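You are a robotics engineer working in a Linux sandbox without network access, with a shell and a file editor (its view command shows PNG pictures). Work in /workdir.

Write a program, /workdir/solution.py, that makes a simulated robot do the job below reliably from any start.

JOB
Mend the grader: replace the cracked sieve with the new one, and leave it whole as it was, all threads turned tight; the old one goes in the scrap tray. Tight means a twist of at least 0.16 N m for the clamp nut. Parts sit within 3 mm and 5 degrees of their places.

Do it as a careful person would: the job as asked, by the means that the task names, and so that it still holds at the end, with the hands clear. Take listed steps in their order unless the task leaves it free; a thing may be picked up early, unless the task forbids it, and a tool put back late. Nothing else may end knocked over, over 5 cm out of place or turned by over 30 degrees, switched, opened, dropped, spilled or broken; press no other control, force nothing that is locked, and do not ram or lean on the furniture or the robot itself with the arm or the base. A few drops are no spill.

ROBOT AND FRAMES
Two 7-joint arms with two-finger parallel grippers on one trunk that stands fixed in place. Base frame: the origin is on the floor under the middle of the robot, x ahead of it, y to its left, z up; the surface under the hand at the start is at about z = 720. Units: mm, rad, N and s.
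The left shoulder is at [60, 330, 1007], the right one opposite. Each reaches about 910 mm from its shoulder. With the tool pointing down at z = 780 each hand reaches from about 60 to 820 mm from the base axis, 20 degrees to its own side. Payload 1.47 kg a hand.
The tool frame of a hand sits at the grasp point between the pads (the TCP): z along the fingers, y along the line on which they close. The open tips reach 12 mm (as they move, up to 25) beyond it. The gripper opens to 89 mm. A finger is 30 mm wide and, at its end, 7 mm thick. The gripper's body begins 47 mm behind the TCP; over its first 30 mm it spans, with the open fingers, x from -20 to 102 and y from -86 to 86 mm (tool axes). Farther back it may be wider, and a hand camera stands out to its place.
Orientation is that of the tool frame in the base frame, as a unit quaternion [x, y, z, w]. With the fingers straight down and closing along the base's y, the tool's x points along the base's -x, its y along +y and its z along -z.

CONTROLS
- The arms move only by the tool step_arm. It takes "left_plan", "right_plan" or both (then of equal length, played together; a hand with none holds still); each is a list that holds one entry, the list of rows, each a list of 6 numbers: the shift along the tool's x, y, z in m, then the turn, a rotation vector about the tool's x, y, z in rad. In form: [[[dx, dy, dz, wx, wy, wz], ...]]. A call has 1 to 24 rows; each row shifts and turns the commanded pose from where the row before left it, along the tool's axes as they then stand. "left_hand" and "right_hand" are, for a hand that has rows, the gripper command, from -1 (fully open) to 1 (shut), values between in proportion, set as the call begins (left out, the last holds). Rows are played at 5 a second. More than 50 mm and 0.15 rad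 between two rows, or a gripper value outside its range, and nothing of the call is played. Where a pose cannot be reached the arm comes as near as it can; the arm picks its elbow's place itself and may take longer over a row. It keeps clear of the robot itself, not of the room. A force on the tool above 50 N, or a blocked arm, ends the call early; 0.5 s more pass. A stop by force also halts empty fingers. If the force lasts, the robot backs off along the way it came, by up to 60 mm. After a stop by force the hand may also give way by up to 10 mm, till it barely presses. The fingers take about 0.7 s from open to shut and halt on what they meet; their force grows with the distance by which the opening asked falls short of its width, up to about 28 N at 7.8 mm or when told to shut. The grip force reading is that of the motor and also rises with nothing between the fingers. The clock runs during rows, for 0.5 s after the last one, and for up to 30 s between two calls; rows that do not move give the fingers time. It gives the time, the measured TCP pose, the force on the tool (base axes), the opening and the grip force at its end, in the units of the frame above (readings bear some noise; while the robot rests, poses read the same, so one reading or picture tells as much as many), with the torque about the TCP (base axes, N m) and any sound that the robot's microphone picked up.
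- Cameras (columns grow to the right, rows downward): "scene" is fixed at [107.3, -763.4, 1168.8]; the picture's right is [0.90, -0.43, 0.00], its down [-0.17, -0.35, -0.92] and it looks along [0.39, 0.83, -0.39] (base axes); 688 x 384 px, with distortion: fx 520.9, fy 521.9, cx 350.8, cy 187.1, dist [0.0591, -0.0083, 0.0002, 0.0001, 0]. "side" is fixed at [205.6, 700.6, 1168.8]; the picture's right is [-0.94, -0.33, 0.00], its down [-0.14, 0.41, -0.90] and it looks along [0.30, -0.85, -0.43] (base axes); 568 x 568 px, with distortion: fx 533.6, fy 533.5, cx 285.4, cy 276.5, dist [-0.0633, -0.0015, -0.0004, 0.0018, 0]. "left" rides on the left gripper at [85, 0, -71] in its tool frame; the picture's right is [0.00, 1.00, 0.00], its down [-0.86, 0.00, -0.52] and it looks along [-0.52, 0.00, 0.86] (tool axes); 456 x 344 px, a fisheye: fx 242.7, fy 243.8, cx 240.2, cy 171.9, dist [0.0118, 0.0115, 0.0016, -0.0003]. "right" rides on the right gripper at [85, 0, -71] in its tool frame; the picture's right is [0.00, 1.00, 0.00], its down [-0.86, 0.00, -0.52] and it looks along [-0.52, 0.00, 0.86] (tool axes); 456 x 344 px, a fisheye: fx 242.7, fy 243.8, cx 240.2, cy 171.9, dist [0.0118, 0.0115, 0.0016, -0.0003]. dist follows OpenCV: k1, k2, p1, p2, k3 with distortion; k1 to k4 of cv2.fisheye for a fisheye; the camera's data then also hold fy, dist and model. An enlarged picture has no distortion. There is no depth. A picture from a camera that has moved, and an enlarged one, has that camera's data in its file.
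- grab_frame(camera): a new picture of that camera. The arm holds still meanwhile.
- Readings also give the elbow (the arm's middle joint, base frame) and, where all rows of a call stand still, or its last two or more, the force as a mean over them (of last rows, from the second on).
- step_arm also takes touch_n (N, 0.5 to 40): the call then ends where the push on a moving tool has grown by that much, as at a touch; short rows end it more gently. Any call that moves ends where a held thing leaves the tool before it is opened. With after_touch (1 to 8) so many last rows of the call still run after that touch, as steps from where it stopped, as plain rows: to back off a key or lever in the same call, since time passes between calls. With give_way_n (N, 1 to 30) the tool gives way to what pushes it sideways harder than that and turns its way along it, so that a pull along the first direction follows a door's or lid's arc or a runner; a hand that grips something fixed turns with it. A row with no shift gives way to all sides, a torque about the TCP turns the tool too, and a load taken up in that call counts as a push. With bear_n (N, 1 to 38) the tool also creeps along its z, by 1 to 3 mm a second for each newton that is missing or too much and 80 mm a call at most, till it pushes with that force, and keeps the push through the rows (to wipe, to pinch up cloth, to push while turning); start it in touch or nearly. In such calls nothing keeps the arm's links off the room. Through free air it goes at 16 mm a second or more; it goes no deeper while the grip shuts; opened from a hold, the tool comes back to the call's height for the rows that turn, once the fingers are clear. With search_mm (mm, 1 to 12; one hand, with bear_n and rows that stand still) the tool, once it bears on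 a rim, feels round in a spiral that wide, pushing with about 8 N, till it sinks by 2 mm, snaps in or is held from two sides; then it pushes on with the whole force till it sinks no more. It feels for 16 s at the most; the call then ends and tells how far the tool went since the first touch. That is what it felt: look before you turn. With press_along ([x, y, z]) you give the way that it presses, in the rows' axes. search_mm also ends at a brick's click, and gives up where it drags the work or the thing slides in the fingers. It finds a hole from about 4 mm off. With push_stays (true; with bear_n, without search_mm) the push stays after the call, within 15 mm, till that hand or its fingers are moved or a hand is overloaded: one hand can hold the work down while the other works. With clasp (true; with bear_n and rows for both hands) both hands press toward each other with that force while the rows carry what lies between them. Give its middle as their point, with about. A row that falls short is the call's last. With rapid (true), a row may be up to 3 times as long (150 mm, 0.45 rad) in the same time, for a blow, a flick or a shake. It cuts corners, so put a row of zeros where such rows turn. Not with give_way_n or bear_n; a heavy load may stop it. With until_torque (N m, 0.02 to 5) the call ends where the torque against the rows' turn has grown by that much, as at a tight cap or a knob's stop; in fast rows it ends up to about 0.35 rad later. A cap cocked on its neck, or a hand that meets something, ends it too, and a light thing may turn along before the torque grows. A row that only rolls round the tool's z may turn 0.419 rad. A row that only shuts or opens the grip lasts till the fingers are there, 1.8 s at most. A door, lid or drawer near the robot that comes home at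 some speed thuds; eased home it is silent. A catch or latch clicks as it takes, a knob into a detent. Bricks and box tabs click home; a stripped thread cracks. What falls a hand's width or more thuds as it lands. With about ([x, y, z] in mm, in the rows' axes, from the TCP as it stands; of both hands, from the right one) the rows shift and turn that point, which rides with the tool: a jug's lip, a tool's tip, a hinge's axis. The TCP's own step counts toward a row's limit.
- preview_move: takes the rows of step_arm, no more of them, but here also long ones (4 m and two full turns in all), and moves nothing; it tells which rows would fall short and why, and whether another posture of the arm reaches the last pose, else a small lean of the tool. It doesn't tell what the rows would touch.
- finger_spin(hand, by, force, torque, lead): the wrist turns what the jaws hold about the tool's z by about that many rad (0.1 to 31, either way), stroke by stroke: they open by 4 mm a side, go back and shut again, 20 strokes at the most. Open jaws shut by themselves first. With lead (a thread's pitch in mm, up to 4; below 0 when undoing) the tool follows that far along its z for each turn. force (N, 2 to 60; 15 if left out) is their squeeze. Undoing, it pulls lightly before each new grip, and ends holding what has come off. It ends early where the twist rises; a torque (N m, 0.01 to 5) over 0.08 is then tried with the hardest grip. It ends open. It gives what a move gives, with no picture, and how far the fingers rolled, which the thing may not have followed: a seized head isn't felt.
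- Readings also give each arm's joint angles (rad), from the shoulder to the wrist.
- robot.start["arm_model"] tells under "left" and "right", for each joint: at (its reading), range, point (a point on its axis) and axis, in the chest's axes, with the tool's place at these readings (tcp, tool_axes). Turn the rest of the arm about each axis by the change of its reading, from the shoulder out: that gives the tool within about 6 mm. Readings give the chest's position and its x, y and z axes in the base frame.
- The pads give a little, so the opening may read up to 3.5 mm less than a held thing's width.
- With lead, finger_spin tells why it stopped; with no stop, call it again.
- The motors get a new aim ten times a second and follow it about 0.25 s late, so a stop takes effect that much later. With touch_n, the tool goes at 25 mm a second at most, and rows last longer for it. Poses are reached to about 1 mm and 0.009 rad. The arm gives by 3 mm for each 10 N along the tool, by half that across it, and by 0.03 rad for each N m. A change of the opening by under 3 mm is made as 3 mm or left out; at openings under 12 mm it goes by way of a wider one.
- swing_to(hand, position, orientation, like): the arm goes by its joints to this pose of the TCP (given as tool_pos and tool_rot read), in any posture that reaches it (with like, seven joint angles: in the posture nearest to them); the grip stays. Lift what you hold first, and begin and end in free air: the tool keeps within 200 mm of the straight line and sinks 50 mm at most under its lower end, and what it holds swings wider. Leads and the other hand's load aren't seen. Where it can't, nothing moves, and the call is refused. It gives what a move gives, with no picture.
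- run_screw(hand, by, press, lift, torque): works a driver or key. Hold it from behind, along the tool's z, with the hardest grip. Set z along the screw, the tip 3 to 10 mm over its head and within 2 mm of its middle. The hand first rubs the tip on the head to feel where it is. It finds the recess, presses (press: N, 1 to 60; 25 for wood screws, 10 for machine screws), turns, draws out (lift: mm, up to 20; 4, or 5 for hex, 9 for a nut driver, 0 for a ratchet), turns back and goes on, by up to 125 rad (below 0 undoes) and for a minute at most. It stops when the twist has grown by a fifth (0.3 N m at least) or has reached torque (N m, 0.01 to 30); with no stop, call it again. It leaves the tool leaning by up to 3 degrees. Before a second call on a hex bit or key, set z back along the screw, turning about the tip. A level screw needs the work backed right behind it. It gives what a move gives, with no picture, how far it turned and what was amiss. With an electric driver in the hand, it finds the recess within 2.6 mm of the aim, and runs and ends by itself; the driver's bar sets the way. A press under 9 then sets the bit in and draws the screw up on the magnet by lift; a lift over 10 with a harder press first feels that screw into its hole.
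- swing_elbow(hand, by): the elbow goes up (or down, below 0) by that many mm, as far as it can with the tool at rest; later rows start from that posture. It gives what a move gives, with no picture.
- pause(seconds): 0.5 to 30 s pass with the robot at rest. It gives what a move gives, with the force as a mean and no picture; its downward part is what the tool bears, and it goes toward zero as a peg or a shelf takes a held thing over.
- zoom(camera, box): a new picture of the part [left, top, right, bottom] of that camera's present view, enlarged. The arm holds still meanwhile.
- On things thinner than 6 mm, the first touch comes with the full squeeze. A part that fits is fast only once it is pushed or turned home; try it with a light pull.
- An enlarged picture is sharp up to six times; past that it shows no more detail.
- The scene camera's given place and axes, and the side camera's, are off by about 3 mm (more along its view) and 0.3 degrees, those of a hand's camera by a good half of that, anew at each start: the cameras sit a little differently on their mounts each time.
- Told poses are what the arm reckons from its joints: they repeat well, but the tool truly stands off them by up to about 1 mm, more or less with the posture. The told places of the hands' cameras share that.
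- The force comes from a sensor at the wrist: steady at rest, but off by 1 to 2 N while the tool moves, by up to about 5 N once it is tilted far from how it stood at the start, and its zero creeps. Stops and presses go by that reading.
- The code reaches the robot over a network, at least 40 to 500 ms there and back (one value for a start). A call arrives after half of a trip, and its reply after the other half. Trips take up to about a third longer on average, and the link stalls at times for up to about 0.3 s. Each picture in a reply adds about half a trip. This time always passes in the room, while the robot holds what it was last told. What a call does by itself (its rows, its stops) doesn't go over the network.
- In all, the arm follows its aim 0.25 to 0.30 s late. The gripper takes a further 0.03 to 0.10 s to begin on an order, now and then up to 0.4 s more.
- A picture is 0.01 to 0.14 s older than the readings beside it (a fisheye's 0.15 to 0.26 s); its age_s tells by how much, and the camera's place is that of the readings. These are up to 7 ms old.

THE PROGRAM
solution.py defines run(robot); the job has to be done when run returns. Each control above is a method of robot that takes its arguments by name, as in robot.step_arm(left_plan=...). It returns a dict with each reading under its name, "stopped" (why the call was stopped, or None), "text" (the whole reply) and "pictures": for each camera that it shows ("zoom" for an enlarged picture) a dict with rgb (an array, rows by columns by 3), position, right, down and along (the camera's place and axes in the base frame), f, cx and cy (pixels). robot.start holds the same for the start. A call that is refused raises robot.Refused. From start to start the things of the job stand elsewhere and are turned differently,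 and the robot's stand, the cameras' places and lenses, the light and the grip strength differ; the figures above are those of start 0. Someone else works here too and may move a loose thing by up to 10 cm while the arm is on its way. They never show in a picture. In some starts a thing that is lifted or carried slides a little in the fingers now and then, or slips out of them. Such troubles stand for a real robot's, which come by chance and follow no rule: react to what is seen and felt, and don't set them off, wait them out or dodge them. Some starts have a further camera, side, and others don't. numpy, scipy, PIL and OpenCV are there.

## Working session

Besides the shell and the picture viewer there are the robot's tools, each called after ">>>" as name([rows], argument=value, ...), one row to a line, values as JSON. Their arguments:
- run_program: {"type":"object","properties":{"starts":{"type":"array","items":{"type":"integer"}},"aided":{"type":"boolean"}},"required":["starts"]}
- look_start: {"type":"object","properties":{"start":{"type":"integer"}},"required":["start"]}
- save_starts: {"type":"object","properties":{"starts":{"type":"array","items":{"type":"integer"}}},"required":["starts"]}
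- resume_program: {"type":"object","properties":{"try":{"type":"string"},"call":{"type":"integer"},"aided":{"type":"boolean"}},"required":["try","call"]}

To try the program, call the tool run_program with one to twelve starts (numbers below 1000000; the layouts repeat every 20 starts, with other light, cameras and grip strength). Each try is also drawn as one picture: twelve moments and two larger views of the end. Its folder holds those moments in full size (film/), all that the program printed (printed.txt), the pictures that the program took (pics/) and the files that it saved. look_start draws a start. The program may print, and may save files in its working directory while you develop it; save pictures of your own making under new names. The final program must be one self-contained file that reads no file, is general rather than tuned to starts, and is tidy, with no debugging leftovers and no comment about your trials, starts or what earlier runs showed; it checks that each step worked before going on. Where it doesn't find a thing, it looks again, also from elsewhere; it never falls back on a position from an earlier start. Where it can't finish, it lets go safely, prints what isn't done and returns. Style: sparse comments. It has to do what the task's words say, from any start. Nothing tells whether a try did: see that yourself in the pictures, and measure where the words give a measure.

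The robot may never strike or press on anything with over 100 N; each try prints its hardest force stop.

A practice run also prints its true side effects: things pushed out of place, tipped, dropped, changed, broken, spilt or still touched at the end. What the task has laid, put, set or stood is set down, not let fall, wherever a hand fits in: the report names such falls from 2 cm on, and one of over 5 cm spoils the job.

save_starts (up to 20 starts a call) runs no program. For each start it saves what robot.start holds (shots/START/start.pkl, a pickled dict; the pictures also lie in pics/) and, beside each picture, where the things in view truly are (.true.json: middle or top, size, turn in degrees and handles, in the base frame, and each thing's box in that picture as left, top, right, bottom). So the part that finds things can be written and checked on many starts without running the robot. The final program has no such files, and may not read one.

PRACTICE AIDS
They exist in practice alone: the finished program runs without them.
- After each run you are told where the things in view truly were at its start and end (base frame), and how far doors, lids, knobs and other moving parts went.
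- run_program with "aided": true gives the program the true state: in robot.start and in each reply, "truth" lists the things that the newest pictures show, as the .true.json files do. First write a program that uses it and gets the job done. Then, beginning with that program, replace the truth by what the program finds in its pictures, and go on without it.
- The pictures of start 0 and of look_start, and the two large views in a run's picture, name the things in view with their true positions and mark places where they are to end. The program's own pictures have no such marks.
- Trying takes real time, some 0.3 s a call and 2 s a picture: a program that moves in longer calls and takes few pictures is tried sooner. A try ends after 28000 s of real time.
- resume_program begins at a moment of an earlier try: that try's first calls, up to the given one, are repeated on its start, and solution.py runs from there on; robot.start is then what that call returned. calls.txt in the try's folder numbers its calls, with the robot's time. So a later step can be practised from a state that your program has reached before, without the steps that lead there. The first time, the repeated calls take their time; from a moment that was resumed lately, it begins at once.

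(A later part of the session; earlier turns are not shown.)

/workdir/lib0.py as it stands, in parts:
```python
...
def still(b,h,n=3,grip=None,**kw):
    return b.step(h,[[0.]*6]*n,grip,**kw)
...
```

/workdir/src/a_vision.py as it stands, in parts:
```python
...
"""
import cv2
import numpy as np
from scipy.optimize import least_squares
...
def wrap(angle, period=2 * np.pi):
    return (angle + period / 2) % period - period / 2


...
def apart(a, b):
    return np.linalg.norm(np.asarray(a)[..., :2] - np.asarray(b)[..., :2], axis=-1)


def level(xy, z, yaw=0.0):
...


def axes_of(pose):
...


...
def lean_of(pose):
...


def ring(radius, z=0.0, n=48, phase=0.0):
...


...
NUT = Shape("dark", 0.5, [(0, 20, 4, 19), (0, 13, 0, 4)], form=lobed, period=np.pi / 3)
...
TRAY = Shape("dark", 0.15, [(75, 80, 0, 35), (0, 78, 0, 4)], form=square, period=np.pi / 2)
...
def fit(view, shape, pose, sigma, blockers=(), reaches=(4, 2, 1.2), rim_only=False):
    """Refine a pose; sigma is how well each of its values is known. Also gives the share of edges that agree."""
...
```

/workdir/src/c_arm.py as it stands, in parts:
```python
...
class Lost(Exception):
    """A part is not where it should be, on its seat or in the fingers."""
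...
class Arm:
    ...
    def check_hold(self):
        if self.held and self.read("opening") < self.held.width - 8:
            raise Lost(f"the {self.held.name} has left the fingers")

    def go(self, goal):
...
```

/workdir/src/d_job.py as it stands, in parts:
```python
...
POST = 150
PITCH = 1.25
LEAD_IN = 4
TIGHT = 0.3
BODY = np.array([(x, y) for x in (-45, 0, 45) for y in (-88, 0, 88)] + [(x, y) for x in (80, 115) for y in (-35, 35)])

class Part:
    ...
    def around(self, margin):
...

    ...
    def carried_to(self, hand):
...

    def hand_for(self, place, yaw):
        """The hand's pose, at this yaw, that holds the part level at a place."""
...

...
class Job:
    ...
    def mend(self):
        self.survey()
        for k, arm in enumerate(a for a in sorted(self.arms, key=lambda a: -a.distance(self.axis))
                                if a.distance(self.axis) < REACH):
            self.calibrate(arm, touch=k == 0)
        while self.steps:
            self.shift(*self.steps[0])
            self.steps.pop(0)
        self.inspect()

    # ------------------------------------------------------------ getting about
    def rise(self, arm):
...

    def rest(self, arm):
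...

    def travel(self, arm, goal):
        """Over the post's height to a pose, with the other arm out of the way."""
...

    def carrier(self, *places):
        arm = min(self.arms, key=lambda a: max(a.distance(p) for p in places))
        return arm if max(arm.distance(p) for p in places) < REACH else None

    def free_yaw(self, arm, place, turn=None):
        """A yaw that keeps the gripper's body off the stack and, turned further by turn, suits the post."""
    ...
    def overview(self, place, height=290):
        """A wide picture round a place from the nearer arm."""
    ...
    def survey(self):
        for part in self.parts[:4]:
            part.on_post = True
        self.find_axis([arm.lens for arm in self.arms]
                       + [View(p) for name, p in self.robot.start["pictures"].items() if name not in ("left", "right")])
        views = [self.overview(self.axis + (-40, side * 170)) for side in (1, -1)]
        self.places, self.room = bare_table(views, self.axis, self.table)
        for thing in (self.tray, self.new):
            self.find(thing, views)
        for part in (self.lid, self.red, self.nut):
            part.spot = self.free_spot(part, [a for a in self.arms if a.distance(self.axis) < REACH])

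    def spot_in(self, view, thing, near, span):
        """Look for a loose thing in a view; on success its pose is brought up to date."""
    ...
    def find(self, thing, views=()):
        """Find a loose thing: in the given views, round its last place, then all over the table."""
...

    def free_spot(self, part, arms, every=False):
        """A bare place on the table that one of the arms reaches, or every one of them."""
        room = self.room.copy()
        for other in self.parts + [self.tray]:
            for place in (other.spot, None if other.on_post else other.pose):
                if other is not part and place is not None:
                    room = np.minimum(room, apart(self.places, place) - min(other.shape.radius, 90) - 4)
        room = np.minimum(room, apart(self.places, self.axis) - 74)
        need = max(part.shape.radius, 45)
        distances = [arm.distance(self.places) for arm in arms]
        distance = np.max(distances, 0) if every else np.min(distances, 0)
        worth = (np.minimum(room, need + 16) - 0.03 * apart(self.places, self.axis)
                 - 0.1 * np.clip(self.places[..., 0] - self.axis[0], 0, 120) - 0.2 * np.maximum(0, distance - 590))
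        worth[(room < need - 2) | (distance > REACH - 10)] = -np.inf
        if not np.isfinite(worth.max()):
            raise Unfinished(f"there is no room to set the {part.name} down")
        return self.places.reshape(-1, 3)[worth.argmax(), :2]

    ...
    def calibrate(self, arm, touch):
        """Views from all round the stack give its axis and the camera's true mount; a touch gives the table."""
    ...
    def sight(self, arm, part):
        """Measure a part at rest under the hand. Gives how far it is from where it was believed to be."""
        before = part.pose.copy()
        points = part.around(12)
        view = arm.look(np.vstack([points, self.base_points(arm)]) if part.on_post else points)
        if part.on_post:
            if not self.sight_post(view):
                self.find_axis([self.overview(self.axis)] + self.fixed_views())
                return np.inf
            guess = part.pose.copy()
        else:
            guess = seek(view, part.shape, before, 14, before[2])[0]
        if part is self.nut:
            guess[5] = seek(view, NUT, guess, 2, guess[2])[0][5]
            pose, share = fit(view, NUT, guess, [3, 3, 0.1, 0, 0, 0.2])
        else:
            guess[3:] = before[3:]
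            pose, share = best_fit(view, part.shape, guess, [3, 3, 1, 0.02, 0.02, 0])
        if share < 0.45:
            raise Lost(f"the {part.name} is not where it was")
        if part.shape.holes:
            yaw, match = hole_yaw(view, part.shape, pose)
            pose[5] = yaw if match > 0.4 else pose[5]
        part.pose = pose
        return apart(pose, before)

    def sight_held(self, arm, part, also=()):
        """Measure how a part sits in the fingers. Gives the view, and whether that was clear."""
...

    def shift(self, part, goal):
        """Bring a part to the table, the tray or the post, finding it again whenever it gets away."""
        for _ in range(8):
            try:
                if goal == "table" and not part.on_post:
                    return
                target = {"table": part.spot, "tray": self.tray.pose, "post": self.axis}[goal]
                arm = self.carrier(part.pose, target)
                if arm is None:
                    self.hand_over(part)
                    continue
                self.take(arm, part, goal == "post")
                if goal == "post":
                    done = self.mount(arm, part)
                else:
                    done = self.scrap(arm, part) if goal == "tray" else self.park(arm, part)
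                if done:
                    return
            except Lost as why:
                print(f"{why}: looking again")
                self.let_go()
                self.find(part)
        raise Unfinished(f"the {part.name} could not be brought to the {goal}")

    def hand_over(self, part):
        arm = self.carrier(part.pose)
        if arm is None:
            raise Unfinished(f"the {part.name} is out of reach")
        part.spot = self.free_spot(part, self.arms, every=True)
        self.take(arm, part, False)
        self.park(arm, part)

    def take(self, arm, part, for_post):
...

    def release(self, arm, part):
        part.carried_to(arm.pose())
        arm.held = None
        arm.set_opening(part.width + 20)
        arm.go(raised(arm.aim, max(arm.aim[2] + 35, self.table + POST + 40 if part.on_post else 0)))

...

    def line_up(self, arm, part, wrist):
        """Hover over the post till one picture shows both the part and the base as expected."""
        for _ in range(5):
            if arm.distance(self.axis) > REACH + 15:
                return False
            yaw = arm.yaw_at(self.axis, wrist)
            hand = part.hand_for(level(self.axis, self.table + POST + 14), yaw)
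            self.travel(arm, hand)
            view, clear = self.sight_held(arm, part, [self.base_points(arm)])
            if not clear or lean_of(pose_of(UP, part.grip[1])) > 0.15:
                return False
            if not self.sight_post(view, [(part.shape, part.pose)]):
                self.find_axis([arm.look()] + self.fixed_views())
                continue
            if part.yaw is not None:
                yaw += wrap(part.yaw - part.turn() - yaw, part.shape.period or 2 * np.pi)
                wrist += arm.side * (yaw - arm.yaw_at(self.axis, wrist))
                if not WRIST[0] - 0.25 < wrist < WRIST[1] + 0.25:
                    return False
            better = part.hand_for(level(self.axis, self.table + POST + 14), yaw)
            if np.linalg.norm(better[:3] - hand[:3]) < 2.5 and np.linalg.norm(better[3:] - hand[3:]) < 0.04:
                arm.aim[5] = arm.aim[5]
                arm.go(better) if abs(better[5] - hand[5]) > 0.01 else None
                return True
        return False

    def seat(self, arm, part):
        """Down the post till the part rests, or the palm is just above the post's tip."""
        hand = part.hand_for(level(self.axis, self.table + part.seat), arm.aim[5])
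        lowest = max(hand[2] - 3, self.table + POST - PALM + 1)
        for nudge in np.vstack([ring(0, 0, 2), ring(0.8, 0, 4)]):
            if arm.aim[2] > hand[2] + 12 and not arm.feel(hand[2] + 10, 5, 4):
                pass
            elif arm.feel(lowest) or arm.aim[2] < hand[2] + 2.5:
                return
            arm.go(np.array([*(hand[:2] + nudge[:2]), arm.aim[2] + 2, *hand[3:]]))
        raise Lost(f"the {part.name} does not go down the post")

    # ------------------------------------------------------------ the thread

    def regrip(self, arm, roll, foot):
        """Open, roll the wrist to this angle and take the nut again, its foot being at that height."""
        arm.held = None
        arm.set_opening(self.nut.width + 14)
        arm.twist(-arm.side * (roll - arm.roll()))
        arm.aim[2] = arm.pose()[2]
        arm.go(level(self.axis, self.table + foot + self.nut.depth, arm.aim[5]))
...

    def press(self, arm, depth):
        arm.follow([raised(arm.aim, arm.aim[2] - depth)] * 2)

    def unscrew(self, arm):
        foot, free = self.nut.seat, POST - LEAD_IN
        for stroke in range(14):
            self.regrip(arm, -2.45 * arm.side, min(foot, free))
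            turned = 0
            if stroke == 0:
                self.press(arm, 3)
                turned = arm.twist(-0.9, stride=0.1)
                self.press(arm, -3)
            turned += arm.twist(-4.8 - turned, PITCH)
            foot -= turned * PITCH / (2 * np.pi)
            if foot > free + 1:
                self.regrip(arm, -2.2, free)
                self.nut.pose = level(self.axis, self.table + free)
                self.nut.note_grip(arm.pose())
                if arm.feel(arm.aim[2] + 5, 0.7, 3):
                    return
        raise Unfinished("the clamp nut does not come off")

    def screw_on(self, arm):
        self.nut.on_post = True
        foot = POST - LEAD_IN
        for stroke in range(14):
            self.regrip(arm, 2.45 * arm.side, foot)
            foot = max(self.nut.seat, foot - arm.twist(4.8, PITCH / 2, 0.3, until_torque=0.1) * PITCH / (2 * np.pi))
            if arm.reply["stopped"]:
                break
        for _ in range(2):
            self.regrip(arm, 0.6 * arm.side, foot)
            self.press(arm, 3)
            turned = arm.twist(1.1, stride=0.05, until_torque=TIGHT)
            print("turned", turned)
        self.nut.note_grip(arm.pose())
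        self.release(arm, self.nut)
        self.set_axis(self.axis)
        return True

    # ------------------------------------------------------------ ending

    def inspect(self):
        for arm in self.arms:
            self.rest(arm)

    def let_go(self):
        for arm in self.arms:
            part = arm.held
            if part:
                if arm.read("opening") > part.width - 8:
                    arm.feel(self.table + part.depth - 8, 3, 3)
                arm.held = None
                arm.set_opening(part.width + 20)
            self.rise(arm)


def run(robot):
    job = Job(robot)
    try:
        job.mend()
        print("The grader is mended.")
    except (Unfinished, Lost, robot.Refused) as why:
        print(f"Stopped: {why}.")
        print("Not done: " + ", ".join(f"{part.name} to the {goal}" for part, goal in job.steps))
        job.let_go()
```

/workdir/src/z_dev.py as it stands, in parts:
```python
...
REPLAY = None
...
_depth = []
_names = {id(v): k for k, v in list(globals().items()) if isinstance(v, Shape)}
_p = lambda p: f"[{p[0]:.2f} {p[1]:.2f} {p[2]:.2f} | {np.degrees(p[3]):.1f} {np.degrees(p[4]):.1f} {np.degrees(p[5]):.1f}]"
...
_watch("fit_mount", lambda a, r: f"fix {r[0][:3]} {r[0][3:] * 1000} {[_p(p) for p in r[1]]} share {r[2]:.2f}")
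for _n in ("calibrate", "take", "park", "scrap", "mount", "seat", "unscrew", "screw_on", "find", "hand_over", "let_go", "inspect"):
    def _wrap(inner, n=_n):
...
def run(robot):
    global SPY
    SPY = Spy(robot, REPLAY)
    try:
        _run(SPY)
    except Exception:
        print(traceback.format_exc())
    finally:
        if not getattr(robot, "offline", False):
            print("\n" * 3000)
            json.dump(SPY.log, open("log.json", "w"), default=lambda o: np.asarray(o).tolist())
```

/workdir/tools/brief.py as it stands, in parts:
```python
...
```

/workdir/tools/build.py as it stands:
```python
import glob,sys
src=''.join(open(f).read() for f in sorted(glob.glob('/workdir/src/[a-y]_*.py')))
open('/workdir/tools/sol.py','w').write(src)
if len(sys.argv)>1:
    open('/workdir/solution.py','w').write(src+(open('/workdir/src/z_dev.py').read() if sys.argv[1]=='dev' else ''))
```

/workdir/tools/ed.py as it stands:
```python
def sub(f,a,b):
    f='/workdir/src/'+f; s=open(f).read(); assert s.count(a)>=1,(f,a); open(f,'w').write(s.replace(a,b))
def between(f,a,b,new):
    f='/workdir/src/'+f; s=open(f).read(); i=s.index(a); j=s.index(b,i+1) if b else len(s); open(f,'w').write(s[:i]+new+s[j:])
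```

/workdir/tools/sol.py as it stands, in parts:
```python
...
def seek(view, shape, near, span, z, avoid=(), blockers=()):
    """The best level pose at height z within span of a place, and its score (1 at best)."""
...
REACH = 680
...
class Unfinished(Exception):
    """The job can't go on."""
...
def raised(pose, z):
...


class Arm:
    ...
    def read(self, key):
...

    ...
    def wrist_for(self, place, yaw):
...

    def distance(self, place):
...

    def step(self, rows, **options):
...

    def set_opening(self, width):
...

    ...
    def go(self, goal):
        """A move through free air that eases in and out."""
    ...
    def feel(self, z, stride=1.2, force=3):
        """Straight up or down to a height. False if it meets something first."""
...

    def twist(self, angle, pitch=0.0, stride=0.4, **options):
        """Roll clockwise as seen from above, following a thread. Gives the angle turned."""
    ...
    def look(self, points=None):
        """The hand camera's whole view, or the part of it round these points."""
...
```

```bash
cd /workdir; cp -r src src_018; cat > /tmp/e1.py <<'EOF'
import sys; sys.path.insert(0,'/workdir/tools')
from ed import sub, between
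J='d_job.py'
sub(J,"TIGHT = 0.3\n","")
sub(J,"""        for k, arm in enumerate(a for a in sorted(self.arms, key=lambda a: -a.distance(self.axis))
                                if a.distance(self.axis) < REACH):
            self.calibrate(arm, touch=k == 0)
        while self.steps:
            self.shift(*self.steps[0])
            self.steps.pop(0)
        self.inspect()
""","""        for k, arm in enumerate(self.fitters()):
            self.calibrate(arm, touch=k == 0)
        while self.steps:
            self.shift(*self.steps[0])
            self.steps.pop(0)
        self.inspect()
        for arm in self.arms:
            self.rest(arm)
""")
sub(J,"""    def carrier(self, *places):""","""    def fitters(self):
        \"\"\"The arms that reach the grader, the nearer one last.\"\"\"
        return sorted((a for a in self.arms if a.distance(self.axis) < REACH), key=lambda a: -a.distance(self.axis))

    def carrier(self, *places):""")
sub(J,"""        for thing in (self.tray, self.new):
            self.find(thing, views)
        for part in (self.lid, self.red, self.nut):
            part.spot = self.free_spot(part, [a for a in self.arms if a.distance(self.axis) < REACH])
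""","""        for thing in (self.tray, self.new):
            self.find(thing, views)
""")
sub(J,"""    def free_spot(self, part, arms, every=False):""","""    def plan_spots(self):
        \"\"\"Places for the parts that have yet to come off, the largest first.\"\"\"
        waiting = [part for part in (self.lid, self.red, self.nut) if (part, "table") in self.steps]
        for part in waiting:
            part.spot = None
        for part in waiting:
            part.spot = self.free_spot(part, self.fitters())

    def free_spot(self, part, arms, every=False):""")
sub(J,"""        if part is self.nut:
            pose, share = max((fit(view, NUT, guess + level((0, 0), 0, turn), [1.5, 1.5, 1.5, 0.01, 0.01, 0.2])
                               for turn in (0, -0.35, 0.35)), key=lambda found: found[1])
""","""        if part is self.nut:
            starts = [guess + level((0, 0), drop, turn) for drop in (0, -6) for turn in (0, -0.35, 0.35)]
            pose, share = max((fit(view, NUT, start, [2, 2, 2, 0.02, 0.02, 0.2]) for start in starts),
                              key=lambda found: found[1])
""")
between(J,"    def shift(self, part, goal):","    def hand_over(self, part):",'''    def shift(self, part, goal):
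        """Bring a part to the table, the tray or the post, finding it again whenever it gets away."""
        for _ in range(8):
            try:
                if goal == "table" and not part.on_post or goal == "tray" and self.in_tray(part):
                    return
                if goal == "table":
                    self.plan_spots()
                arm = self.carrier(part.pose, {"table": part.spot, "tray": self.tray.pose, "post": self.axis}[goal])
                if arm is None:
                    self.hand_over(part)
                    continue
                self.take(arm, part, goal == "post")
                if goal == "table":
                    self.park(arm, part)
                elif goal == "tray":
                    self.scrap(arm, part)
                elif self.mount(arm, part):
                    return
            except Lost as why:
                print(f"{why}: looking again")
                self.let_go()
                self.find(part)
        raise Unfinished(f"the {part.name} could not be brought to the {goal}")

    def in_tray(self, part):
        offset = (part.pose - self.tray.pose)[:3] @ axes_of(self.tray.pose)
        return np.abs(offset[:2]).max() < 25 and offset[2] < 9 and lean_of(part.pose) < 0.1

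''')
between(J,"    def release(self, arm, part):","    def line_up(self, arm, part, wrist):",'''    def release(self, arm, part, pose):
        """Let go of a part that should now rest at a pose, draw back and see where it is."""
        arm.held, part.pose, part.spot = None, pose, None
        arm.set_opening(part.width + 20)
        arm.go(raised(arm.aim, max(arm.aim[2] + 35, self.table + POST + 40 if part.on_post else 0)))
        self.sight(arm, part)

    def set_down(self, arm, part, place, floor, slack):
        """Lower a part till it stands at the floor's height and let go. False if it meets something else."""
        hand = part.hand_for(level(place, floor), arm.aim[5])
        arm.go(raised(hand, arm.aim[2]))
        touched = not (arm.feel(hand[2] + slack + 6, 5, 4) and arm.feel(hand[2] - 8))
        if touched and abs(arm.aim[2] - hand[2]) < slack:
            self.release(arm, part, level(place, floor, part.carried_to(arm.pose())[5]))
            return True
        arm.go(raised(arm.aim, hand[2] + 50))
        return False

    def park(self, arm, part):
        for attempt in range(5):
            if part.spot is None or arm.distance(part.spot) > REACH:
                part.spot = self.free_spot(part, [arm])
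            spot = part.spot
            self.travel(arm, part.hand_for(level(spot, self.table + 45), self.free_yaw(arm, spot)))
            _, clear = self.sight_held(arm, part)
            if self.set_down(arm, part, spot, self.table, 4 if clear and attempt < 2 else 14):
                return
            self.room = np.minimum(self.room, np.maximum(0, apart(self.places, spot) - 20))
            part.spot = None
        raise Unfinished(f"the {part.name} could not be set down")

    def scrap(self, arm, part):
        tray = self.tray
        for _ in range(4):
            self.travel(arm, part.hand_for(level(tray.pose, self.table + 175), self.free_yaw(arm, tray.pose)))
            held = [(part.shape, part.carried_to(arm.pose()))]
            pose, score = seek(arm.look(), TRAY, tray.pose, 130, self.table, blockers=held)
            if score < 0.6 or arm.distance(pose) > REACH:
                break
            tray.pose = pose
            self.travel(arm, part.hand_for(level(pose, self.table + 50), self.free_yaw(arm, pose)))
            view, clear = self.sight_held(arm, part, [tray.around(5)])
            pose, share = fit(view, TRAY, pose, [5, 5, 0, 0, 0, 0.1], [(part.shape, part.pose)], (7, 3, 1.5))
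            if share > 0.4:
                tray.pose = pose
                if self.set_down(arm, part, pose, self.table + 4, 4 if clear else 14):
                    return
        self.park(arm, part)
        self.find(tray)

    def mount(self, arm, part):
        """Thread a held part on the post and seat it. False if it has to be done over."""
        if not self.thread_on(arm, part):
            self.park(arm, part)
            return False
        part.on_post = True
        home = self.screw_on(arm) if part is self.nut else self.seat(arm, part)
        self.release(arm, part, level(self.axis, self.table + part.seat, part.carried_to(arm.pose())[5]))
        turned = 0 if part is self.nut else wrap(part.pose[5] - part.yaw, part.shape.period or 2 * np.pi)
        return home and abs(part.pose[2] - self.table - part.seat) < 2.5 and abs(turned) < 0.06

    def thread_on(self, arm, part):
        """Bring the post's tip into the bore of a held part."""
        entry = LEAD_IN - 1.5 if part is self.nut else 9
        for attempt in range(4):
            wrist = 0.9 if part.yaw is None else arm.wrist_for(self.axis, part.yaw - part.turn())
            if not self.line_up(arm, part, wrist):
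                return False
            hand = part.hand_for(level(self.axis, self.table + POST), arm.aim[5])
            arm.go(raised(hand, hand[2] + 4))
            arm.feel(hand[2] - entry - 4)
            if attempt and arm.aim[2] > hand[2] - entry:
                arm.step([[0] * 6] * 3, bear_n=5, search_mm=3)
                arm.aim = arm.pose()
            if arm.aim[2] < hand[2] - entry:
                return True
            arm.go(raised(arm.aim, hand[2] + 12))
        return False

''')
sub(J,"""                arm.aim[5] = arm.aim[5]
                arm.go(better) if abs(better[5] - hand[5]) > 0.01 else None
                return True
""","""                if abs(better[5] - hand[5]) > 0.01:
                    arm.go(better)
                return True
""")
between(J,"        for nudge in np.vstack([ring(0, 0, 2), ring(0.8, 0, 4)]):","    # ------------------------------------------------------------ the thread",'''        for nudge in np.vstack([ring(0, 0, 2), ring(0.8, 0, 4)]):
            near = arm.aim[2] < hand[2] + 12 or arm.feel(hand[2] + 10, 5, 4)
            if near and (arm.feel(lowest) or arm.aim[2] < hand[2] + 2.5):
                return True
            arm.go(np.array([*(hand[:2] + nudge[:2]), arm.aim[2] + 2, *hand[3:]]))
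        return False

''')
sub(J,"""                self.press(arm, 3)
                turned = arm.twist(-0.9, stride=0.1)
                self.press(arm, -3)
""","""                self.press(arm, 5)
                turned = arm.twist(-0.9, stride=0.1)
                self.press(arm, -5)
""")
sub(J,"""    def press(self, arm, depth):
""","""    def press(self, arm, depth):
        \"\"\"Bearing down keeps the grader from turning on the table.\"\"\"
""")
between(J,"    def screw_on(self, arm):","def run(robot):",'''    def screw_on(self, arm):
        """Run the nut down and tighten it. False if it does not come to bear on the lid."""
        seat, foot = self.nut.seat, POST - LEAD_IN
        for _ in range(14):
            self.regrip(arm, 2.45 * arm.side, max(foot, seat))
            foot -= arm.twist(4.8, PITCH / 2, 0.3, until_torque=0.1) * PITCH / (2 * np.pi)
            if arm.reply["stopped"] and foot < seat + 2.5:
                break
        else:
            return False
        for _ in range(4):
            self.tighten(arm, 1.1, 0.3)
            self.tighten(arm, 0.25, 0.45)
            if self.tighten(arm, 0.25, 0.25) < 0.15:
                return True
        raise Unfinished("the clamp nut does not hold the twist")

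    def tighten(self, arm, angle, torque):
        self.regrip(arm, 0.6 * arm.side, self.nut.seat)
        self.press(arm, 5)
        return arm.twist(angle, stride=0.05, until_torque=torque)

    # ------------------------------------------------------------ ending

    def inspect(self):
        """The cracked sieve has to be in the tray still."""
        self.steps = [(self.old, "tray")]
        view = self.overview(self.tray.pose[:2])
        for thing in (self.tray, self.old):
            if not self.spot_in(view, thing, thing.pose[:2], 30):
                self.find(thing)
        self.shift(*self.steps[0])
        self.steps = []

    def let_go(self):
        """Set down whatever is held, on the post if it is there, and draw the hands up."""
        for arm in self.arms:
            part = arm.held
            if part and arm.read("opening") > part.width - 8 and not part.on_post:
                with suppress(Unfinished, Lost):
                    self.park(arm, part)
            if arm.held:
                arm.held = None
                if arm.read("opening") > part.width - 8:
                    arm.feel(self.table + part.depth - 8, 3, 3)
                arm.set_opening(part.width + 20)
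            self.rise(arm)


''')
sub(J,"""        job.let_go()""","""        with suppress(Unfinished, Lost, robot.Refused):
            job.let_go()""")
sub('a_vision.py',"import cv2\n","from contextlib import suppress\n\nimport cv2\n")
D='z_dev.py'
sub(D,"""        if not getattr(robot, "offline", False):
            print("\\n" * 3000)
            json.dump(SPY.log, open("log.json", "w"), default=lambda o: np.asarray(o).tolist())""","""        if getattr(robot, "offline", False) is not True:
            with open("log.json", "w") as f:
                json.dump(SPY.log, f, default=lambda o: np.asarray(o).tolist())""")
sub(D,'''_names = {''','''_print = print
_out = []


def print(*a):
    line = " ".join(str(x) for x in a)
    if REPLAY:
        return _print(line)
    with open("log.txt", "a") as f:
        f.write(line + "\\n")
    if not line.startswith((" ", "==")):
        _print(line)


_names = {''')
sub(D,'"screw_on", "find"','"screw_on", "tighten", "find"')
EOF
python /tmp/e1.py && python tools/build.py dev && python -m pyflakes solution.py; sed -n '/def take/,/def release/p' src/d_job.py
```

```text
    def take(self, arm, part, for_post):
        opening, yaw = part.width + 28, None
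        for _ in range(5):
            turn = part.yaw - part.pose[5] if for_post and part.yaw is not None else None
            best = self.free_yaw(arm, part.pose, turn)
            yaw = best if yaw is None or abs(best - yaw) > 0.1 else yaw
            top = self.table + POST if part.on_post else part.pose[2] + part.shape.height
            self.travel(arm, level(part.pose, max(top + 38, part.pose[2] + 65), yaw))
            if abs(arm.read("opening") - opening) > 4:
                arm.set_opening(opening)
            moved = self.sight(arm, part)
            turn = part.yaw - part.pose[5] if for_post and part.yaw is not None else None
            if moved < 6 and abs(self.free_yaw(arm, part.pose, turn) - yaw) <= 0.1:
                break
        else:
            raise Lost(f"the {part.name} would not keep its place")
        if part.on_post and part.yaw is None and part is not self.nut:
            part.yaw = part.pose[5]
            if part is self.old:
                self.new.yaw = part.yaw
        lean = part.pose[3:5] if lean_of(part.pose) > 0.04 and not part.on_post else (0, 0)
        hand = np.array([*part.pose[:3] + part.depth * axes_of([0, 0, 0, *lean, 0])[:, 2], *lean, yaw])
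        if part.on_post:
            hand[:3] = *self.axis, max(self.table + part.seat + part.depth, self.table + POST - PALM - 2)
        arm.go(raised(hand, arm.aim[2]))
        if not (arm.feel(hand[2] + 7, 5, 4) and arm.feel(hand[2])):
            if arm.aim[2] > hand[2] + 4.5:
                raise Lost(f"the fingers met something above the {part.name}")
            arm.go(raised(arm.aim, arm.aim[2] + 0.8))
        if self.sight(arm, part) > 3:
            raise Lost(f"the {part.name} has moved")
        if not -4 < arm.set_opening(0) - part.width < 3:
            arm.set_opening(opening)
            raise Lost(f"the fingers did not get the {part.name}")
        part.note_grip(arm.pose())
        arm.held = part
        if part.on_post:
            if part is self.nut:
                self.unscrew(arm)
            clear = arm.aim[2] + POST - part.seat + 8
            if not (arm.feel(arm.aim[2] + 7, 1.5, 5) and arm.feel(clear, 5, 6)):
                raise Lost(f"the {part.name} sticks on the post")
        part.on_post = False
    def release(self, arm, part, pose):
python3.13: No module named pyflakes
```

```bash
cd /workdir; cat > /tmp/e2.py <<'EOF'
import sys; sys.path.insert(0,'/workdir/tools')
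from ed import sub, between
J='d_job.py'
sub('c_arm.py','''        if self.held and self.read("opening") < self.held.width - 8:
''','''        if self.held and self.read("opening") < self.held.width - 8:
            self.held.carried_to(self.pose())
''')
sub(J,'''            guess[5] = seek(view, NUT, guess, 2, guess[2])[0][5]
            pose, share = fit(view, NUT, guess, [3, 3, 0.1, 0, 0, 0.2])
''','''            guess[5] = seek(view, NUT, guess, 2, guess[2])[0][5]
            heights = [self.table + part.seat, self.table + POST - LEAD_IN] if part.on_post else [guess[2]]
            pose, share = max((fit(view, NUT, raised(guess, z), [3, 3, 0.1, 0, 0, 0.2]) for z in heights),
                              key=lambda found: found[1])
''')
sub(J,'''        foot, free = self.nut.seat, POST - LEAD_IN
        for stroke''','''        foot, free = self.nut.pose[2] - self.table, POST - LEAD_IN
        for stroke''')
sub(J,'''        home = self.screw_on(arm) if part is self.nut else self.seat(arm, part)
        self.release(arm, part, level(self.axis, self.table + part.seat, part.carried_to(arm.pose())[5]))
        turned = 0 if part is self.nut else wrap(part.pose[5] - part.yaw, part.shape.period or 2 * np.pi)
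        return home and abs(part.pose[2] - self.table - part.seat) < 2.5 and abs(turned) < 0.06
''','''        home = level(self.axis, self.table + part.seat, part.carried_to(arm.pose())[5])
        if part is self.nut:
            tight = self.screw_on(arm)
            self.release(arm, part, home)
            return tight
        self.seat(arm, part)
        self.release(arm, part, home)
        turned = wrap(part.pose[5] - part.yaw, part.shape.period or 2 * np.pi)
        return abs(part.pose[2] - home[2]) < 2.5 and abs(turned) < 0.06
''')
sub(J,'''                return True
            arm.go(np.array([*(hand[:2] + nudge[:2]), arm.aim[2] + 2, *hand[3:]]))
        return False
''','''                return
            arm.go(np.array([*(hand[:2] + nudge[:2]), arm.aim[2] + 2, *hand[3:]]))
        raise Lost(f"the {part.name} does not go down the post")
''')
EOF
python /tmp/e2.py && python tools/build.py dev && python -c "import ast;ast.parse(open('solution.py').read())"
```

```text
(no output)
```

>>> run_program(starts=[2,4,6,7,8,9,10,11], aided=true)

```text
start 2: the program ran to its end; ended at 588 s after 315 calls; force stops 0; side effects: none; picture: runs/021_start2/film.png
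truly, at the start (base frame, mm): green sieve middle [557.0, -100.0, 759.0], turned -90.0 degrees; blue sieve middle [557.0, -100.0, 780.0], turned -90.0 degrees; new sieve middle [539.0, -283.0, 733.0], turned 38.0 degrees; red sieve middle [557.0, -100.0, 822.0], turned -90.0 degrees; grader lid middle [557.0, -100.0, 844.0], turned -90.0 degrees; clamp nut middle [557.0, -100.0, 869.0], turned -90.0 degrees; cracked sieve middle [557.0, -100.0, 801.0], turned -90.0 degrees; scrap tray top [594.0, 114.0, 724.0], turned -55.0 degrees; scrap tray middle [594.0, 114.0, 737.0], turned -55.0 degrees; grader base middle [557.0, -100.0, 795.0], turned -90.0 degrees; thumb nut middle [497.0, 330.0, 728.0], turned -90.0 degrees; spindle middle [647.0, 325.0, 765.0], turned -90.0 degrees; red plug middle [444.0, -446.0, 726.0], turned 0.0 degrees; thumb nut middle [497.0, 410.0, 728.0], turned -90.0 degrees; die block middle [647.0, 365.0, 738.0], turned -90.0 degrees; blue plug middle [538.0, -474.0, 726.0], turned 0.0 degrees
truly, at the end (base frame, mm): green sieve middle [557.0, -100.0, 759.0], turned -90.0 degrees; blue sieve middle [557.0, -99.0, 780.0], turned -91.0 degrees; new sieve middle [557.0, -99.0, 801.0], turned -91.0 degrees; red sieve middle [557.0, -99.0, 822.0], turned -90.0 degrees; grader lid middle [557.0, -99.0, 844.0], turned -91.0 degrees; clamp nut middle [557.0, -100.0, 868.0], turned -116.0 degrees; cracked sieve middle [597.0, 116.0, 737.0], turned -72.0 degrees; scrap tray top [594.0, 114.0, 724.0], turned -55.0 degrees; red plug middle [444.0, -446.0, 726.0], turned 0.0 degrees; black plug middle [397.0, -556.0, 726.0], turned 0.0 degrees; thumb nut middle [497.0, 410.0, 728.0], turned -90.0 degrees; thumb nut middle [497.0, 330.0, 728.0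], turned -90.0 degrees; blue plug middle [538.0, -474.0, 726.0], turned 0.0 degrees; green plug middle [491.0, -647.0, 726.0], turned 0.0 degrees; spindle middle [647.0, 325.0, 765.0], turned -90.0 degrees; cup die middle [647.0, 410.0, 756.0], turned -90.0 degrees
The grader is mended.

start 4: the program ran to its end; ended at 365 s after 191 calls; force stops 0; side effects: none; picture: runs/021_start4/film.png
truly, at the start (base frame, mm): green sieve middle [607.0, 50.0, 759.0], turned -90.0 degrees; blue sieve middle [607.0, 50.0, 780.0], turned -90.0 degrees; new sieve middle [560.0, -116.0, 733.0], turned 122.0 degrees; red sieve middle [607.0, 50.0, 822.0], turned -90.0 degrees; grader lid middle [607.0, 50.0, 844.0], turned -90.0 degrees; clamp nut middle [607.0, 50.0, 869.0], turned -90.0 degrees; cracked sieve middle [607.0, 50.0, 801.0], turned -90.0 degrees; scrap tray top [586.0, 278.0, 724.0], turned -119.0 degrees; scrap tray middle [586.0, 278.0, 737.0], turned -119.0 degrees; red plug middle [494.0, -296.0, 726.0], turned 0.0 degrees; grader base middle [607.0, 50.0, 795.0], turned -90.0 degrees; blue plug middle [588.0, -324.0, 726.0], turned 0.0 degrees; black plug middle [447.0, -406.0, 726.0], turned 0.0 degrees; thumb nut middle [547.0, 480.0, 728.0], turned -90.0 degrees
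truly, at the end (base frame, mm): green sieve middle [607.0, 50.0, 759.0], turned -90.0 degrees; blue sieve middle [607.0, 51.0, 780.0], turned -90.0 degrees; new sieve middle [620.0, -235.0, 733.0], turned 109.0 degrees; red sieve middle [473.0, -2.0, 733.0], turned -101.0 degrees; grader lid middle [475.0, 128.0, 734.0], turned -110.0 degrees; clamp nut middle [465.0, -196.0, 730.0], turned 100.0 degrees; cracked sieve middle [588.0, 279.0, 737.0], turned -72.0 degrees; scrap tray top [586.0, 278.0, 724.0], turned -119.0 degrees; blue plug middle [588.0, -324.0, 726.0], turned 0.0 degrees; red plug middle [494.0, -296.0, 726.0], turned 0.0 degrees; black plug middle [447.0, -406.0, 726.0], turned 0.0 degrees; green plug middle [541.0, -497.0, 726.0], turned 0.0 degrees; grader base middle [607.0, 50.0, 795.0], turned -90.0 degrees; thumb nut middle [547.0, 480.0, 728.0], turned -90.0 degrees; thumb nut middle [547.0, 560.0, 728.0], turned -90.0 degrees; leaflet middle [862.0, 57.0, 853.0], turned -103.0 degrees
Stopped: the right arm can't reach [607.  51. 918.].
Not done: new sieve to the post, red sieve to the post, lid to the post, clamp nut to the post

start 6: the program ran to its end; ended at 603 s after 321 calls; force stops 0; side effects: none; picture: runs/021_start6/film.png
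truly, at the start (base frame, mm): green sieve middle [557.0, -50.0, 759.0], turned -90.0 degrees; blue sieve middle [557.0, -50.0, 780.0], turned -90.0 degrees; new sieve middle [526.0, -248.0, 733.0], turned -154.0 degrees; red sieve middle [557.0, -50.0, 822.0], turned -90.0 degrees; grader lid middle [557.0, -50.0, 844.0], turned -90.0 degrees; clamp nut middle [557.0, -50.0, 869.0], turned -90.0 degrees; cracked sieve middle [557.0, -50.0, 801.0], turned -90.0 degrees; scrap tray top [480.0, 197.0, 724.0], turned -109.0 degrees; grader base middle [557.0, -50.0, 795.0], turned -90.0 degrees; scrap tray middle [480.0, 197.0, 737.0], turned -109.0 degrees; red plug middle [444.0, -396.0, 726.0], turned 0.0 degrees; blue plug middle [538.0, -424.0, 726.0], turned 0.0 degrees
truly, at the end (base frame, mm): green sieve middle [557.0, -50.0, 759.0], turned -90.0 degrees; blue sieve middle [557.0, -49.0, 780.0], turned -90.0 degrees; new sieve middle [556.0, -50.0, 801.0], turned -91.0 degrees; red sieve middle [557.0, -51.0, 822.0], turned -90.0 degrees; grader lid middle [557.0, -50.0, 844.0], turned -91.0 degrees; clamp nut middle [557.0, -50.0, 868.0], turned -87.0 degrees; cracked sieve middle [480.0, 198.0, 737.0], turned -70.0 degrees; scrap tray top [480.0, 197.0, 724.0], turned -109.0 degrees; black plug middle [397.0, -506.0, 726.0], turned 0.0 degrees; red plug middle [444.0, -396.0, 726.0], turned 0.0 degrees; thumb nut middle [497.0, 460.0, 728.0], turned -90.0 degrees; thumb nut middle [497.0, 380.0, 728.0], turned -90.0 degrees; blue plug middle [538.0, -424.0, 726.0], turned 0.0 degrees; spindle middle [647.0, 375.0, 765.0], turned -90.0 degrees; scrap tray middle [480.0, 197.0, 737.0], turned -109.0 degrees; cup die middle [647.0, 460.0, 756.0], turned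 -90.0 degrees
The grader is mended.

start 7: the program ran to its end; ended at 284 s after 135 calls; force stops 0; side effects: none; picture: runs/021_start7/film.png
truly, at the start (base frame, mm): green sieve middle [507.0, 0.0, 759.0], turned -90.0 degrees; blue sieve middle [507.0, 0.0, 780.0], turned -90.0 degrees; new sieve middle [543.0, -207.0, 733.0], turned -109.0 degrees; red sieve middle [507.0, 0.0, 822.0], turned -90.0 degrees; grader lid middle [507.0, 0.0, 844.0], turned -90.0 degrees; clamp nut middle [507.0, 0.0, 869.0], turned -90.0 degrees; cracked sieve middle [507.0, 0.0, 801.0], turned -90.0 degrees; scrap tray top [619.0, 234.0, 724.0], turned -72.0 degrees; grader base middle [507.0, 0.0, 795.0], turned -90.0 degrees; red plug middle [394.0, -346.0, 726.0], turned 0.0 degrees; scrap tray middle [619.0, 234.0, 737.0], turned -72.0 degrees; blue plug middle [488.0, -374.0, 726.0], turned 0.0 degrees; spindle middle [597.0, 425.0, 765.0], turned -90.0 degrees; thumb nut middle [447.0, 430.0, 728.0], turned -90.0 degrees; black plug middle [347.0, -456.0, 726.0], turned 0.0 degrees; die block middle [597.0, 465.0, 738.0], turned -90.0 degrees
truly, at the end (base frame, mm): green sieve middle [507.0, 0.0, 759.0], turned -90.0 degrees; blue sieve middle [507.0, 0.0, 780.0], turned -90.0 degrees; new sieve middle [543.0, -207.0, 733.0], turned -109.0 degrees; red sieve middle [507.0, 0.0, 822.0], turned -90.0 degrees; grader lid middle [507.0, 0.0, 844.0], turned -90.0 degrees; clamp nut middle [507.0, 0.0, 876.0], turned 163.0 degrees; cracked sieve middle [507.0, 0.0, 801.0], turned -90.0 degrees; scrap tray top [619.0, 234.0, 724.0], turned -72.0 degrees; grader base middle [507.0, 0.0, 795.0], turned -90.0 degrees; black plug middle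 [347.0, -456.0, 726.0], turned 0.0 degrees; red plug middle [394.0, -346.0, 726.0], turned 0.0 degrees; green plug middle [441.0, -547.0, 726.0], turned 0.0 degrees; blue plug middle [488.0, -374.0, 726.0], turned 0.0 degrees; scrap tray middle [619.0, 234.0, 737.0], turned -72.0 degrees; leaflet middle [874.0, 49.0, 853.0], turned -87.0 degrees
Stopped: the clamp nut does not come off.
Not done: clamp nut to the table, lid to the table, red sieve to the table, cracked sieve to the tray, new sieve to the post, red sieve to the post, lid to the post, clamp nut to the post

start 8: the program ran to its end; ended at 740 s after 350 calls; force stops 0; side effects: none; picture: runs/021_start8/film.png
truly, at the start (base frame, mm): green sieve middle [507.0, 50.0, 759.0], turned -90.0 degrees; blue sieve middle [507.0, 50.0, 780.0], turned -90.0 degrees; new sieve middle [513.0, -142.0, 733.0], turned 142.0 degrees; red sieve middle [507.0, 50.0, 822.0], turned -90.0 degrees; grader lid middle [507.0, 50.0, 844.0], turned -90.0 degrees; clamp nut middle [507.0, 50.0, 869.0], turned -90.0 degrees; cracked sieve middle [507.0, 50.0, 801.0], turned -90.0 degrees; scrap tray top [536.0, 288.0, 724.0], turned -69.0 degrees; red plug middle [394.0, -296.0, 726.0], turned 0.0 degrees; grader base middle [507.0, 50.0, 795.0], turned -90.0 degrees; blue plug middle [488.0, -324.0, 726.0], turned 0.0 degrees; scrap tray middle [536.0, 288.0, 737.0], turned -69.0 degrees; spindle middle [597.0, 475.0, 765.0], turned -90.0 degrees; thumb nut middle [447.0, 480.0, 728.0], turned -90.0 degrees; black plug middle [347.0, -406.0, 726.0], turned 0.0 degrees
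truly, at the end (base frame, mm): green sieve middle [507.0, 50.0, 759.0], turned -90.0 degrees; blue sieve middle [507.0, 51.0, 780.0], turned -91.0 degrees; new sieve middle [506.0, 50.0, 801.0], turned -90.0 degrees; red sieve middle [507.0, 50.0, 822.0], turned -91.0 degrees; grader lid middle [507.0, 50.0, 844.0], turned -90.0 degrees; clamp nut middle [507.0, 50.0, 868.0], turned -174.0 degrees; cracked sieve middle [537.0, 289.0, 737.0], turned -65.0 degrees; scrap tray top [536.0, 288.0, 724.0], turned -69.0 degrees; black plug middle [347.0, -406.0, 726.0], turned 0.0 degrees; thumb nut middle [447.0, 480.0, 728.0], turned -90.0 degrees; green plug middle [441.0, -496.0, 726.0], turned 0.0 degrees; red plug middle [394.0, -296.0, 726.0], turned 0.0 degrees; thumb nut middle [447.0, 560.0, 728.0], turned -90.0 degrees; blue plug middle [488.0, -324.0, 726.0], turned 0.0 degrees; spindle middle [597.0, 475.0, 765.0], turned -90.0 degrees; scrap tray middle [536.0, 288.0, 737.0], turned -69.0 degrees
The grader is mended.

start 9: the program ran to its end; ended at 655 s after 316 calls; force stops 0; side effects: none; picture: runs/021_start9/film.png
truly, at the start (base frame, mm): green sieve middle [607.0, -50.0, 759.0], turned -90.0 degrees; blue sieve middle [607.0, -50.0, 780.0], turned -90.0 degrees; new sieve middle [528.0, -236.0, 733.0], turned -33.0 degrees; red sieve middle [607.0, -50.0, 822.0], turned -90.0 degrees; grader lid middle [607.0, -50.0, 844.0], turned -90.0 degrees; clamp nut middle [607.0, -50.0, 869.0], turned -90.0 degrees; cracked sieve middle [607.0, -50.0, 801.0], turned -90.0 degrees; scrap tray top [654.0, 194.0, 724.0], turned -53.0 degrees; scrap tray middle [654.0, 194.0, 737.0], turned -53.0 degrees; grader base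 middle [607.0, -50.0, 795.0], turned -90.0 degrees; thumb nut middle [547.0, 380.0, 728.0], turned -90.0 degrees; spindle middle [697.0, 375.0, 765.0], turned -90.0 degrees
truly, at the end (base frame, mm): green sieve middle [607.0, -50.0, 759.0], turned -90.0 degrees; blue sieve middle [607.0, -50.0, 780.0], turned -90.0 degrees; new sieve middle [607.0, -49.0, 801.0], turned -89.0 degrees; red sieve middle [607.0, -49.0, 822.0], turned -89.0 degrees; grader lid middle [607.0, -49.0, 844.0], turned -90.0 degrees; clamp nut middle [607.0, -50.0, 868.0], turned -104.0 degrees; cracked sieve middle [658.0, 197.0, 737.0], turned -73.0 degrees; scrap tray top [654.0, 194.0, 724.0], turned -53.0 degrees; black plug middle [447.0, -506.0, 726.0], turned 0.0 degrees; red plug middle [494.0, -396.0, 726.0], turned 0.0 degrees; thumb nut middle [547.0, 460.0, 728.0], turned -90.0 degrees; thumb nut middle [547.0, 380.0, 728.0], turned -90.0 degrees; blue plug middle [588.0, -424.0, 726.0], turned 0.0 degrees; green plug middle [541.0, -597.0, 726.0], turned 0.0 degrees; spindle middle [697.0, 375.0, 765.0], turned -90.0 degrees; cup die middle [697.0, 460.0, 756.0], turned -90.0 degrees
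The grader is mended.

start 10: the program ran to its end; ended at 643 s after 313 calls; force stops 0; side effects: none; picture: runs/021_start10/film.png
truly, at the start (base frame, mm): green sieve middle [507.0, 50.0, 759.0], turned -90.0 degrees; blue sieve middle [507.0, 50.0, 780.0], turned -90.0 degrees; new sieve middle [508.0, -163.0, 733.0], turned 131.0 degrees; red sieve middle [507.0, 50.0, 822.0], turned -90.0 degrees; grader lid middle [507.0, 50.0, 844.0], turned -90.0 degrees; clamp nut middle [507.0, 50.0, 869.0], turned -90.0 degrees; cracked sieve middle [507.0, 50.0, 801.0], turned -90.0 degrees; scrap tray top [497.0, 294.0, 724.0], turned -126.0 degrees; red plug middle [394.0, -296.0, 726.0], turned 0.0 degrees; blue plug middle [488.0, -324.0, 726.0], turned 0.0 degrees; scrap tray middle [497.0, 294.0, 737.0], turned -126.0 degrees; grader base middle [507.0, 50.0, 795.0], turned -90.0 degrees; spindle middle [597.0, 475.0, 765.0], turned -90.0 degrees; black plug middle [347.0, -406.0, 726.0], turned 0.0 degrees; thumb nut middle [447.0, 480.0, 728.0], turned -90.0 degrees
truly, at the end (base frame, mm): green sieve middle [504.0, 54.0, 759.0], turned -92.0 degrees; blue sieve middle [504.0, 54.0, 780.0], turned -92.0 degrees; new sieve middle [504.0, 54.0, 801.0], turned -92.0 degrees; red sieve middle [505.0, 54.0, 822.0], turned -92.0 degrees; grader lid middle [505.0, 53.0, 844.0], turned -92.0 degrees; clamp nut middle [504.0, 54.0, 868.0], turned -4.0 degrees; cracked sieve middle [500.0, 294.0, 737.0], turned -77.0 degrees; scrap tray top [497.0, 294.0, 724.0], turned -126.0 degrees; black plug middle [347.0, -406.0, 726.0], turned 0.0 degrees; thumb nut middle [447.0, 480.0, 728.0], turned -90.0 degrees; green plug middle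 [441.0, -497.0, 726.0], turned 0.0 degrees; red plug middle [394.0, -296.0, 726.0], turned 0.0 degrees; thumb nut middle [447.0, 560.0, 728.0], turned -90.0 degrees; blue plug middle [488.0, -324.0, 726.0], turned 0.0 degrees; spindle middle [597.0, 475.0, 765.0], turned -90.0 degrees; scrap tray middle [497.0, 294.0, 737.0], turned -126.0 degrees
The grader is mended.

start 11: the program ran to its end; ended at 779 s after 364 calls; force stops 0; side effects: none; picture: runs/021_start11/film.png
truly, at the start (base frame, mm): green sieve middle [507.0, 0.0, 759.0], turned -90.0 degrees; blue sieve middle [507.0, 0.0, 780.0], turned -90.0 degrees; new sieve middle [438.0, -189.0, 733.0], turned 100.0 degrees; red sieve middle [507.0, 0.0, 822.0], turned -90.0 degrees; grader lid middle [507.0, 0.0, 844.0], turned -90.0 degrees; clamp nut middle [507.0, 0.0, 869.0], turned -90.0 degrees; cracked sieve middle [507.0, 0.0, 801.0], turned -90.0 degrees; scrap tray top [560.0, 235.0, 724.0], turned -50.0 degrees; scrap tray middle [560.0, 235.0, 737.0], turned -50.0 degrees; grader base middle [507.0, 0.0, 795.0], turned -90.0 degrees; red plug middle [394.0, -346.0, 726.0], turned 0.0 degrees; blue plug middle [488.0, -374.0, 726.0], turned 0.0 degrees; spindle middle [597.0, 425.0, 765.0], turned -90.0 degrees; thumb nut middle [447.0, 430.0, 728.0], turned -90.0 degrees
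truly, at the end (base frame, mm): green sieve middle [507.0, 0.0, 759.0], turned -90.0 degrees; blue sieve middle [507.0, 0.0, 780.0], turned -92.0 degrees; new sieve middle [507.0, 0.0, 801.0], turned -97.0 degrees; red sieve middle [507.0, 0.0, 822.0], turned -91.0 degrees; grader lid middle [507.0, 0.0, 844.0], turned -94.0 degrees; clamp nut middle [507.0, 0.0, 868.0], turned -87.0 degrees; cracked sieve middle [554.0, 231.0, 737.0], turned -70.0 degrees; scrap tray top [558.0, 233.0, 724.0], turned -50.0 degrees; black plug middle [347.0, -456.0, 726.0], turned 0.0 degrees; red plug middle [394.0, -346.0, 726.0], turned 0.0 degrees; thumb nut middle [447.0, 430.0, 728.0], turned -90.0 degrees; thumb nut middle [447.0, 510.0, 728.0], turned -90.0 degrees; green plug middle [441.0, -547.0, 726.0], turned 0.0 degrees; blue plug middle [488.0, -374.0, 726.0], turned 0.0 degrees; spindle middle [597.0, 425.0, 765.0], turned -90.0 degrees; cup die middle [597.0, 510.0, 756.0], turned -90.0 degrees
the cracked sieve has left the fingers: looking again
the lid has left the fingers: looking again
The grader is mended.
```

```bash
cd /workdir; ls runs/021_start4; python tools/brief.py runs/021_start{4,7,11,10} | grep -v "fit NUT" | cut -c1-900
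```

```text
calls.txt
film
film.png
log.json
log.txt
pics
printed.txt
solution.py
##### runs/021_start4
find(scrap tray)@6 find(new)@6 calibrate(R)@6 calibrate(L)@18 take(L.nut)@26 unscrew(L)@34 park(L.nut)@94 take(L.lid)@103 park(L.lid)@113 take(L.red)@122 park(L.red)@132 take(L.cracked)@142 scrap(L.cracked)@154 take(R.new)@164 mount(R.new)@175 let_go()@180 park(R.new)@180
   #178 t341.2 r 7r {} p[601.4, 30.3, 917.3] F[0.5, 0.5, -0.2] T0.0 o19.2 j1.669  ['right hand out of reach, approached as far as the arm can: row 2 (row 2: joint 1 at its end (1 is at the shoulder); short by 6.0 mm and 0.122 rad)']
   #179 t342.4 r 8r {} p[602.8, 30.5, 917.3] F[0.5, 0.6, -0.5] T-0.01 o19.2 j1.716  ['right hand out of reach, approached as far as the arm can: row 2 (row 2: joint 1 at its end (1 is at the shoulder); short by 4.0 mm and 0.07 rad)']
   #180 t343.5 r 7r {} p[602.7, 30.8, 917.5] F[0.3, 0.7, -0.3] T0.0 o19.2 j1.754  ['right hand out of reach, approached as far as the arm can: row 2 (row 2: joint 1 at its end (1 is at the shoulder); short by 5.0 mm and 0.087 rad)']
Stopped: the right arm can't reach [607.  51. 918.].
Not done: new sieve to the post, red sieve to the post, lid to the post, clamp nut to the post
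##### runs/021_start7
find(scrap tray)@6 find(new)@6 calibrate(R)@6 calibrate(L)@18 take(L.nut)@26 unscrew(L)@34 let_go()@132
Stopped: the clamp nut does not come off.
Not done: clamp nut to the table, lid to the table, red sieve to the table, cracked sieve to the tray, new sieve to the post, red sieve to the post, lid to the post, clamp nut to the post
##### runs/021_start11
find(scrap tray)@6 find(new)@6 calibrate(R)@6 calibrate(L)@18 take(L.nut)@26 unscrew(L)@34 park(L.nut)@94 take(L.lid)@103 park(L.lid)@113 take(L.red)@122 park(L.red)@132 take(L.cracked)@142 let_go()@153 find(cracked)@155 take(L.cracked)@157 scrap(L.cracked)@168 take(R.new)@178 mount(R.new)@189 seat(R.new)@197 take(L.red)@202 mount(L.red)@213 seat(L.red)@218 take(L.red)@223 mount(L.red)@233 seat(L.red)@240 take(L.lid)@245 mount(L.lid)@255 let_go()@256 find(lid)@258 take(L.lid)@260 mount(L.lid)@269 seat(L.lid)@274 take(L.nut)@279 mount(L.nut)@289 screw_on(L)@294 tighten(L.1.1.0.3)@339 tighten(L.0.25.0.45)@345 tighten(L.0.25.0.25)@351 inspect()@360
the cracked sieve has left the fingers: looking again
 #157 seek YELLOW span 130 -> [602.16 -61.98 720.34 | 0.0 0.0 0.0] score 0.38
 #172 fit TRAY [561.00 234.00 720.34 | 0.0 0.0 38.1] -> [561.89 237.32 720.34 | -0.0 -0.0 39.8] share 0.56
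   #256 t535.3 l 10r {} p[374.6, 71.7, 856.3] F[-0.1, -0.4, 0.0] T-0.02 o0.0 j-2.684 STOP ['stopped in row 5 (left hand): the held thing left the tool; the commanded pose is now the measured one']
the lid has left the fingers: looking again
The grader is mended.
##### runs/021_start10
find(scrap tray)@6 find(new)@6 calibrate(R)@6 calibrate(L)@18 take(R.nut)@26 unscrew(R)@35 park(R.nut)@90 take(L.lid)@99 park(L.lid)@111 take(L.red)@120 park(L.red)@130 take(L.cracked)@140 scrap(L.cracked)@152 take(R.new)@162 mount(R.new)@173 seat(R.new)@179 take(L.red)@184 mount(L.red)@196 seat(L.red)@202 take(L.lid)@207 mount(L.lid)@217 seat(L.lid)@222 take(R.nut)@227 mount(R.nut)@238 screw_on(R)@243 tighten(R.1.1.0.3)@288 tighten(R.0.25.0.45)@294 tighten(R.0.25.0.25)@300 inspect()@309
 #156 fit TRAY [495.67 294.67 720.22 | 0.0 0.0 57.1] -> [498.70 293.09 720.22 | 0.0 -0.0 53.5] share 0.64
The grader is mended.
```

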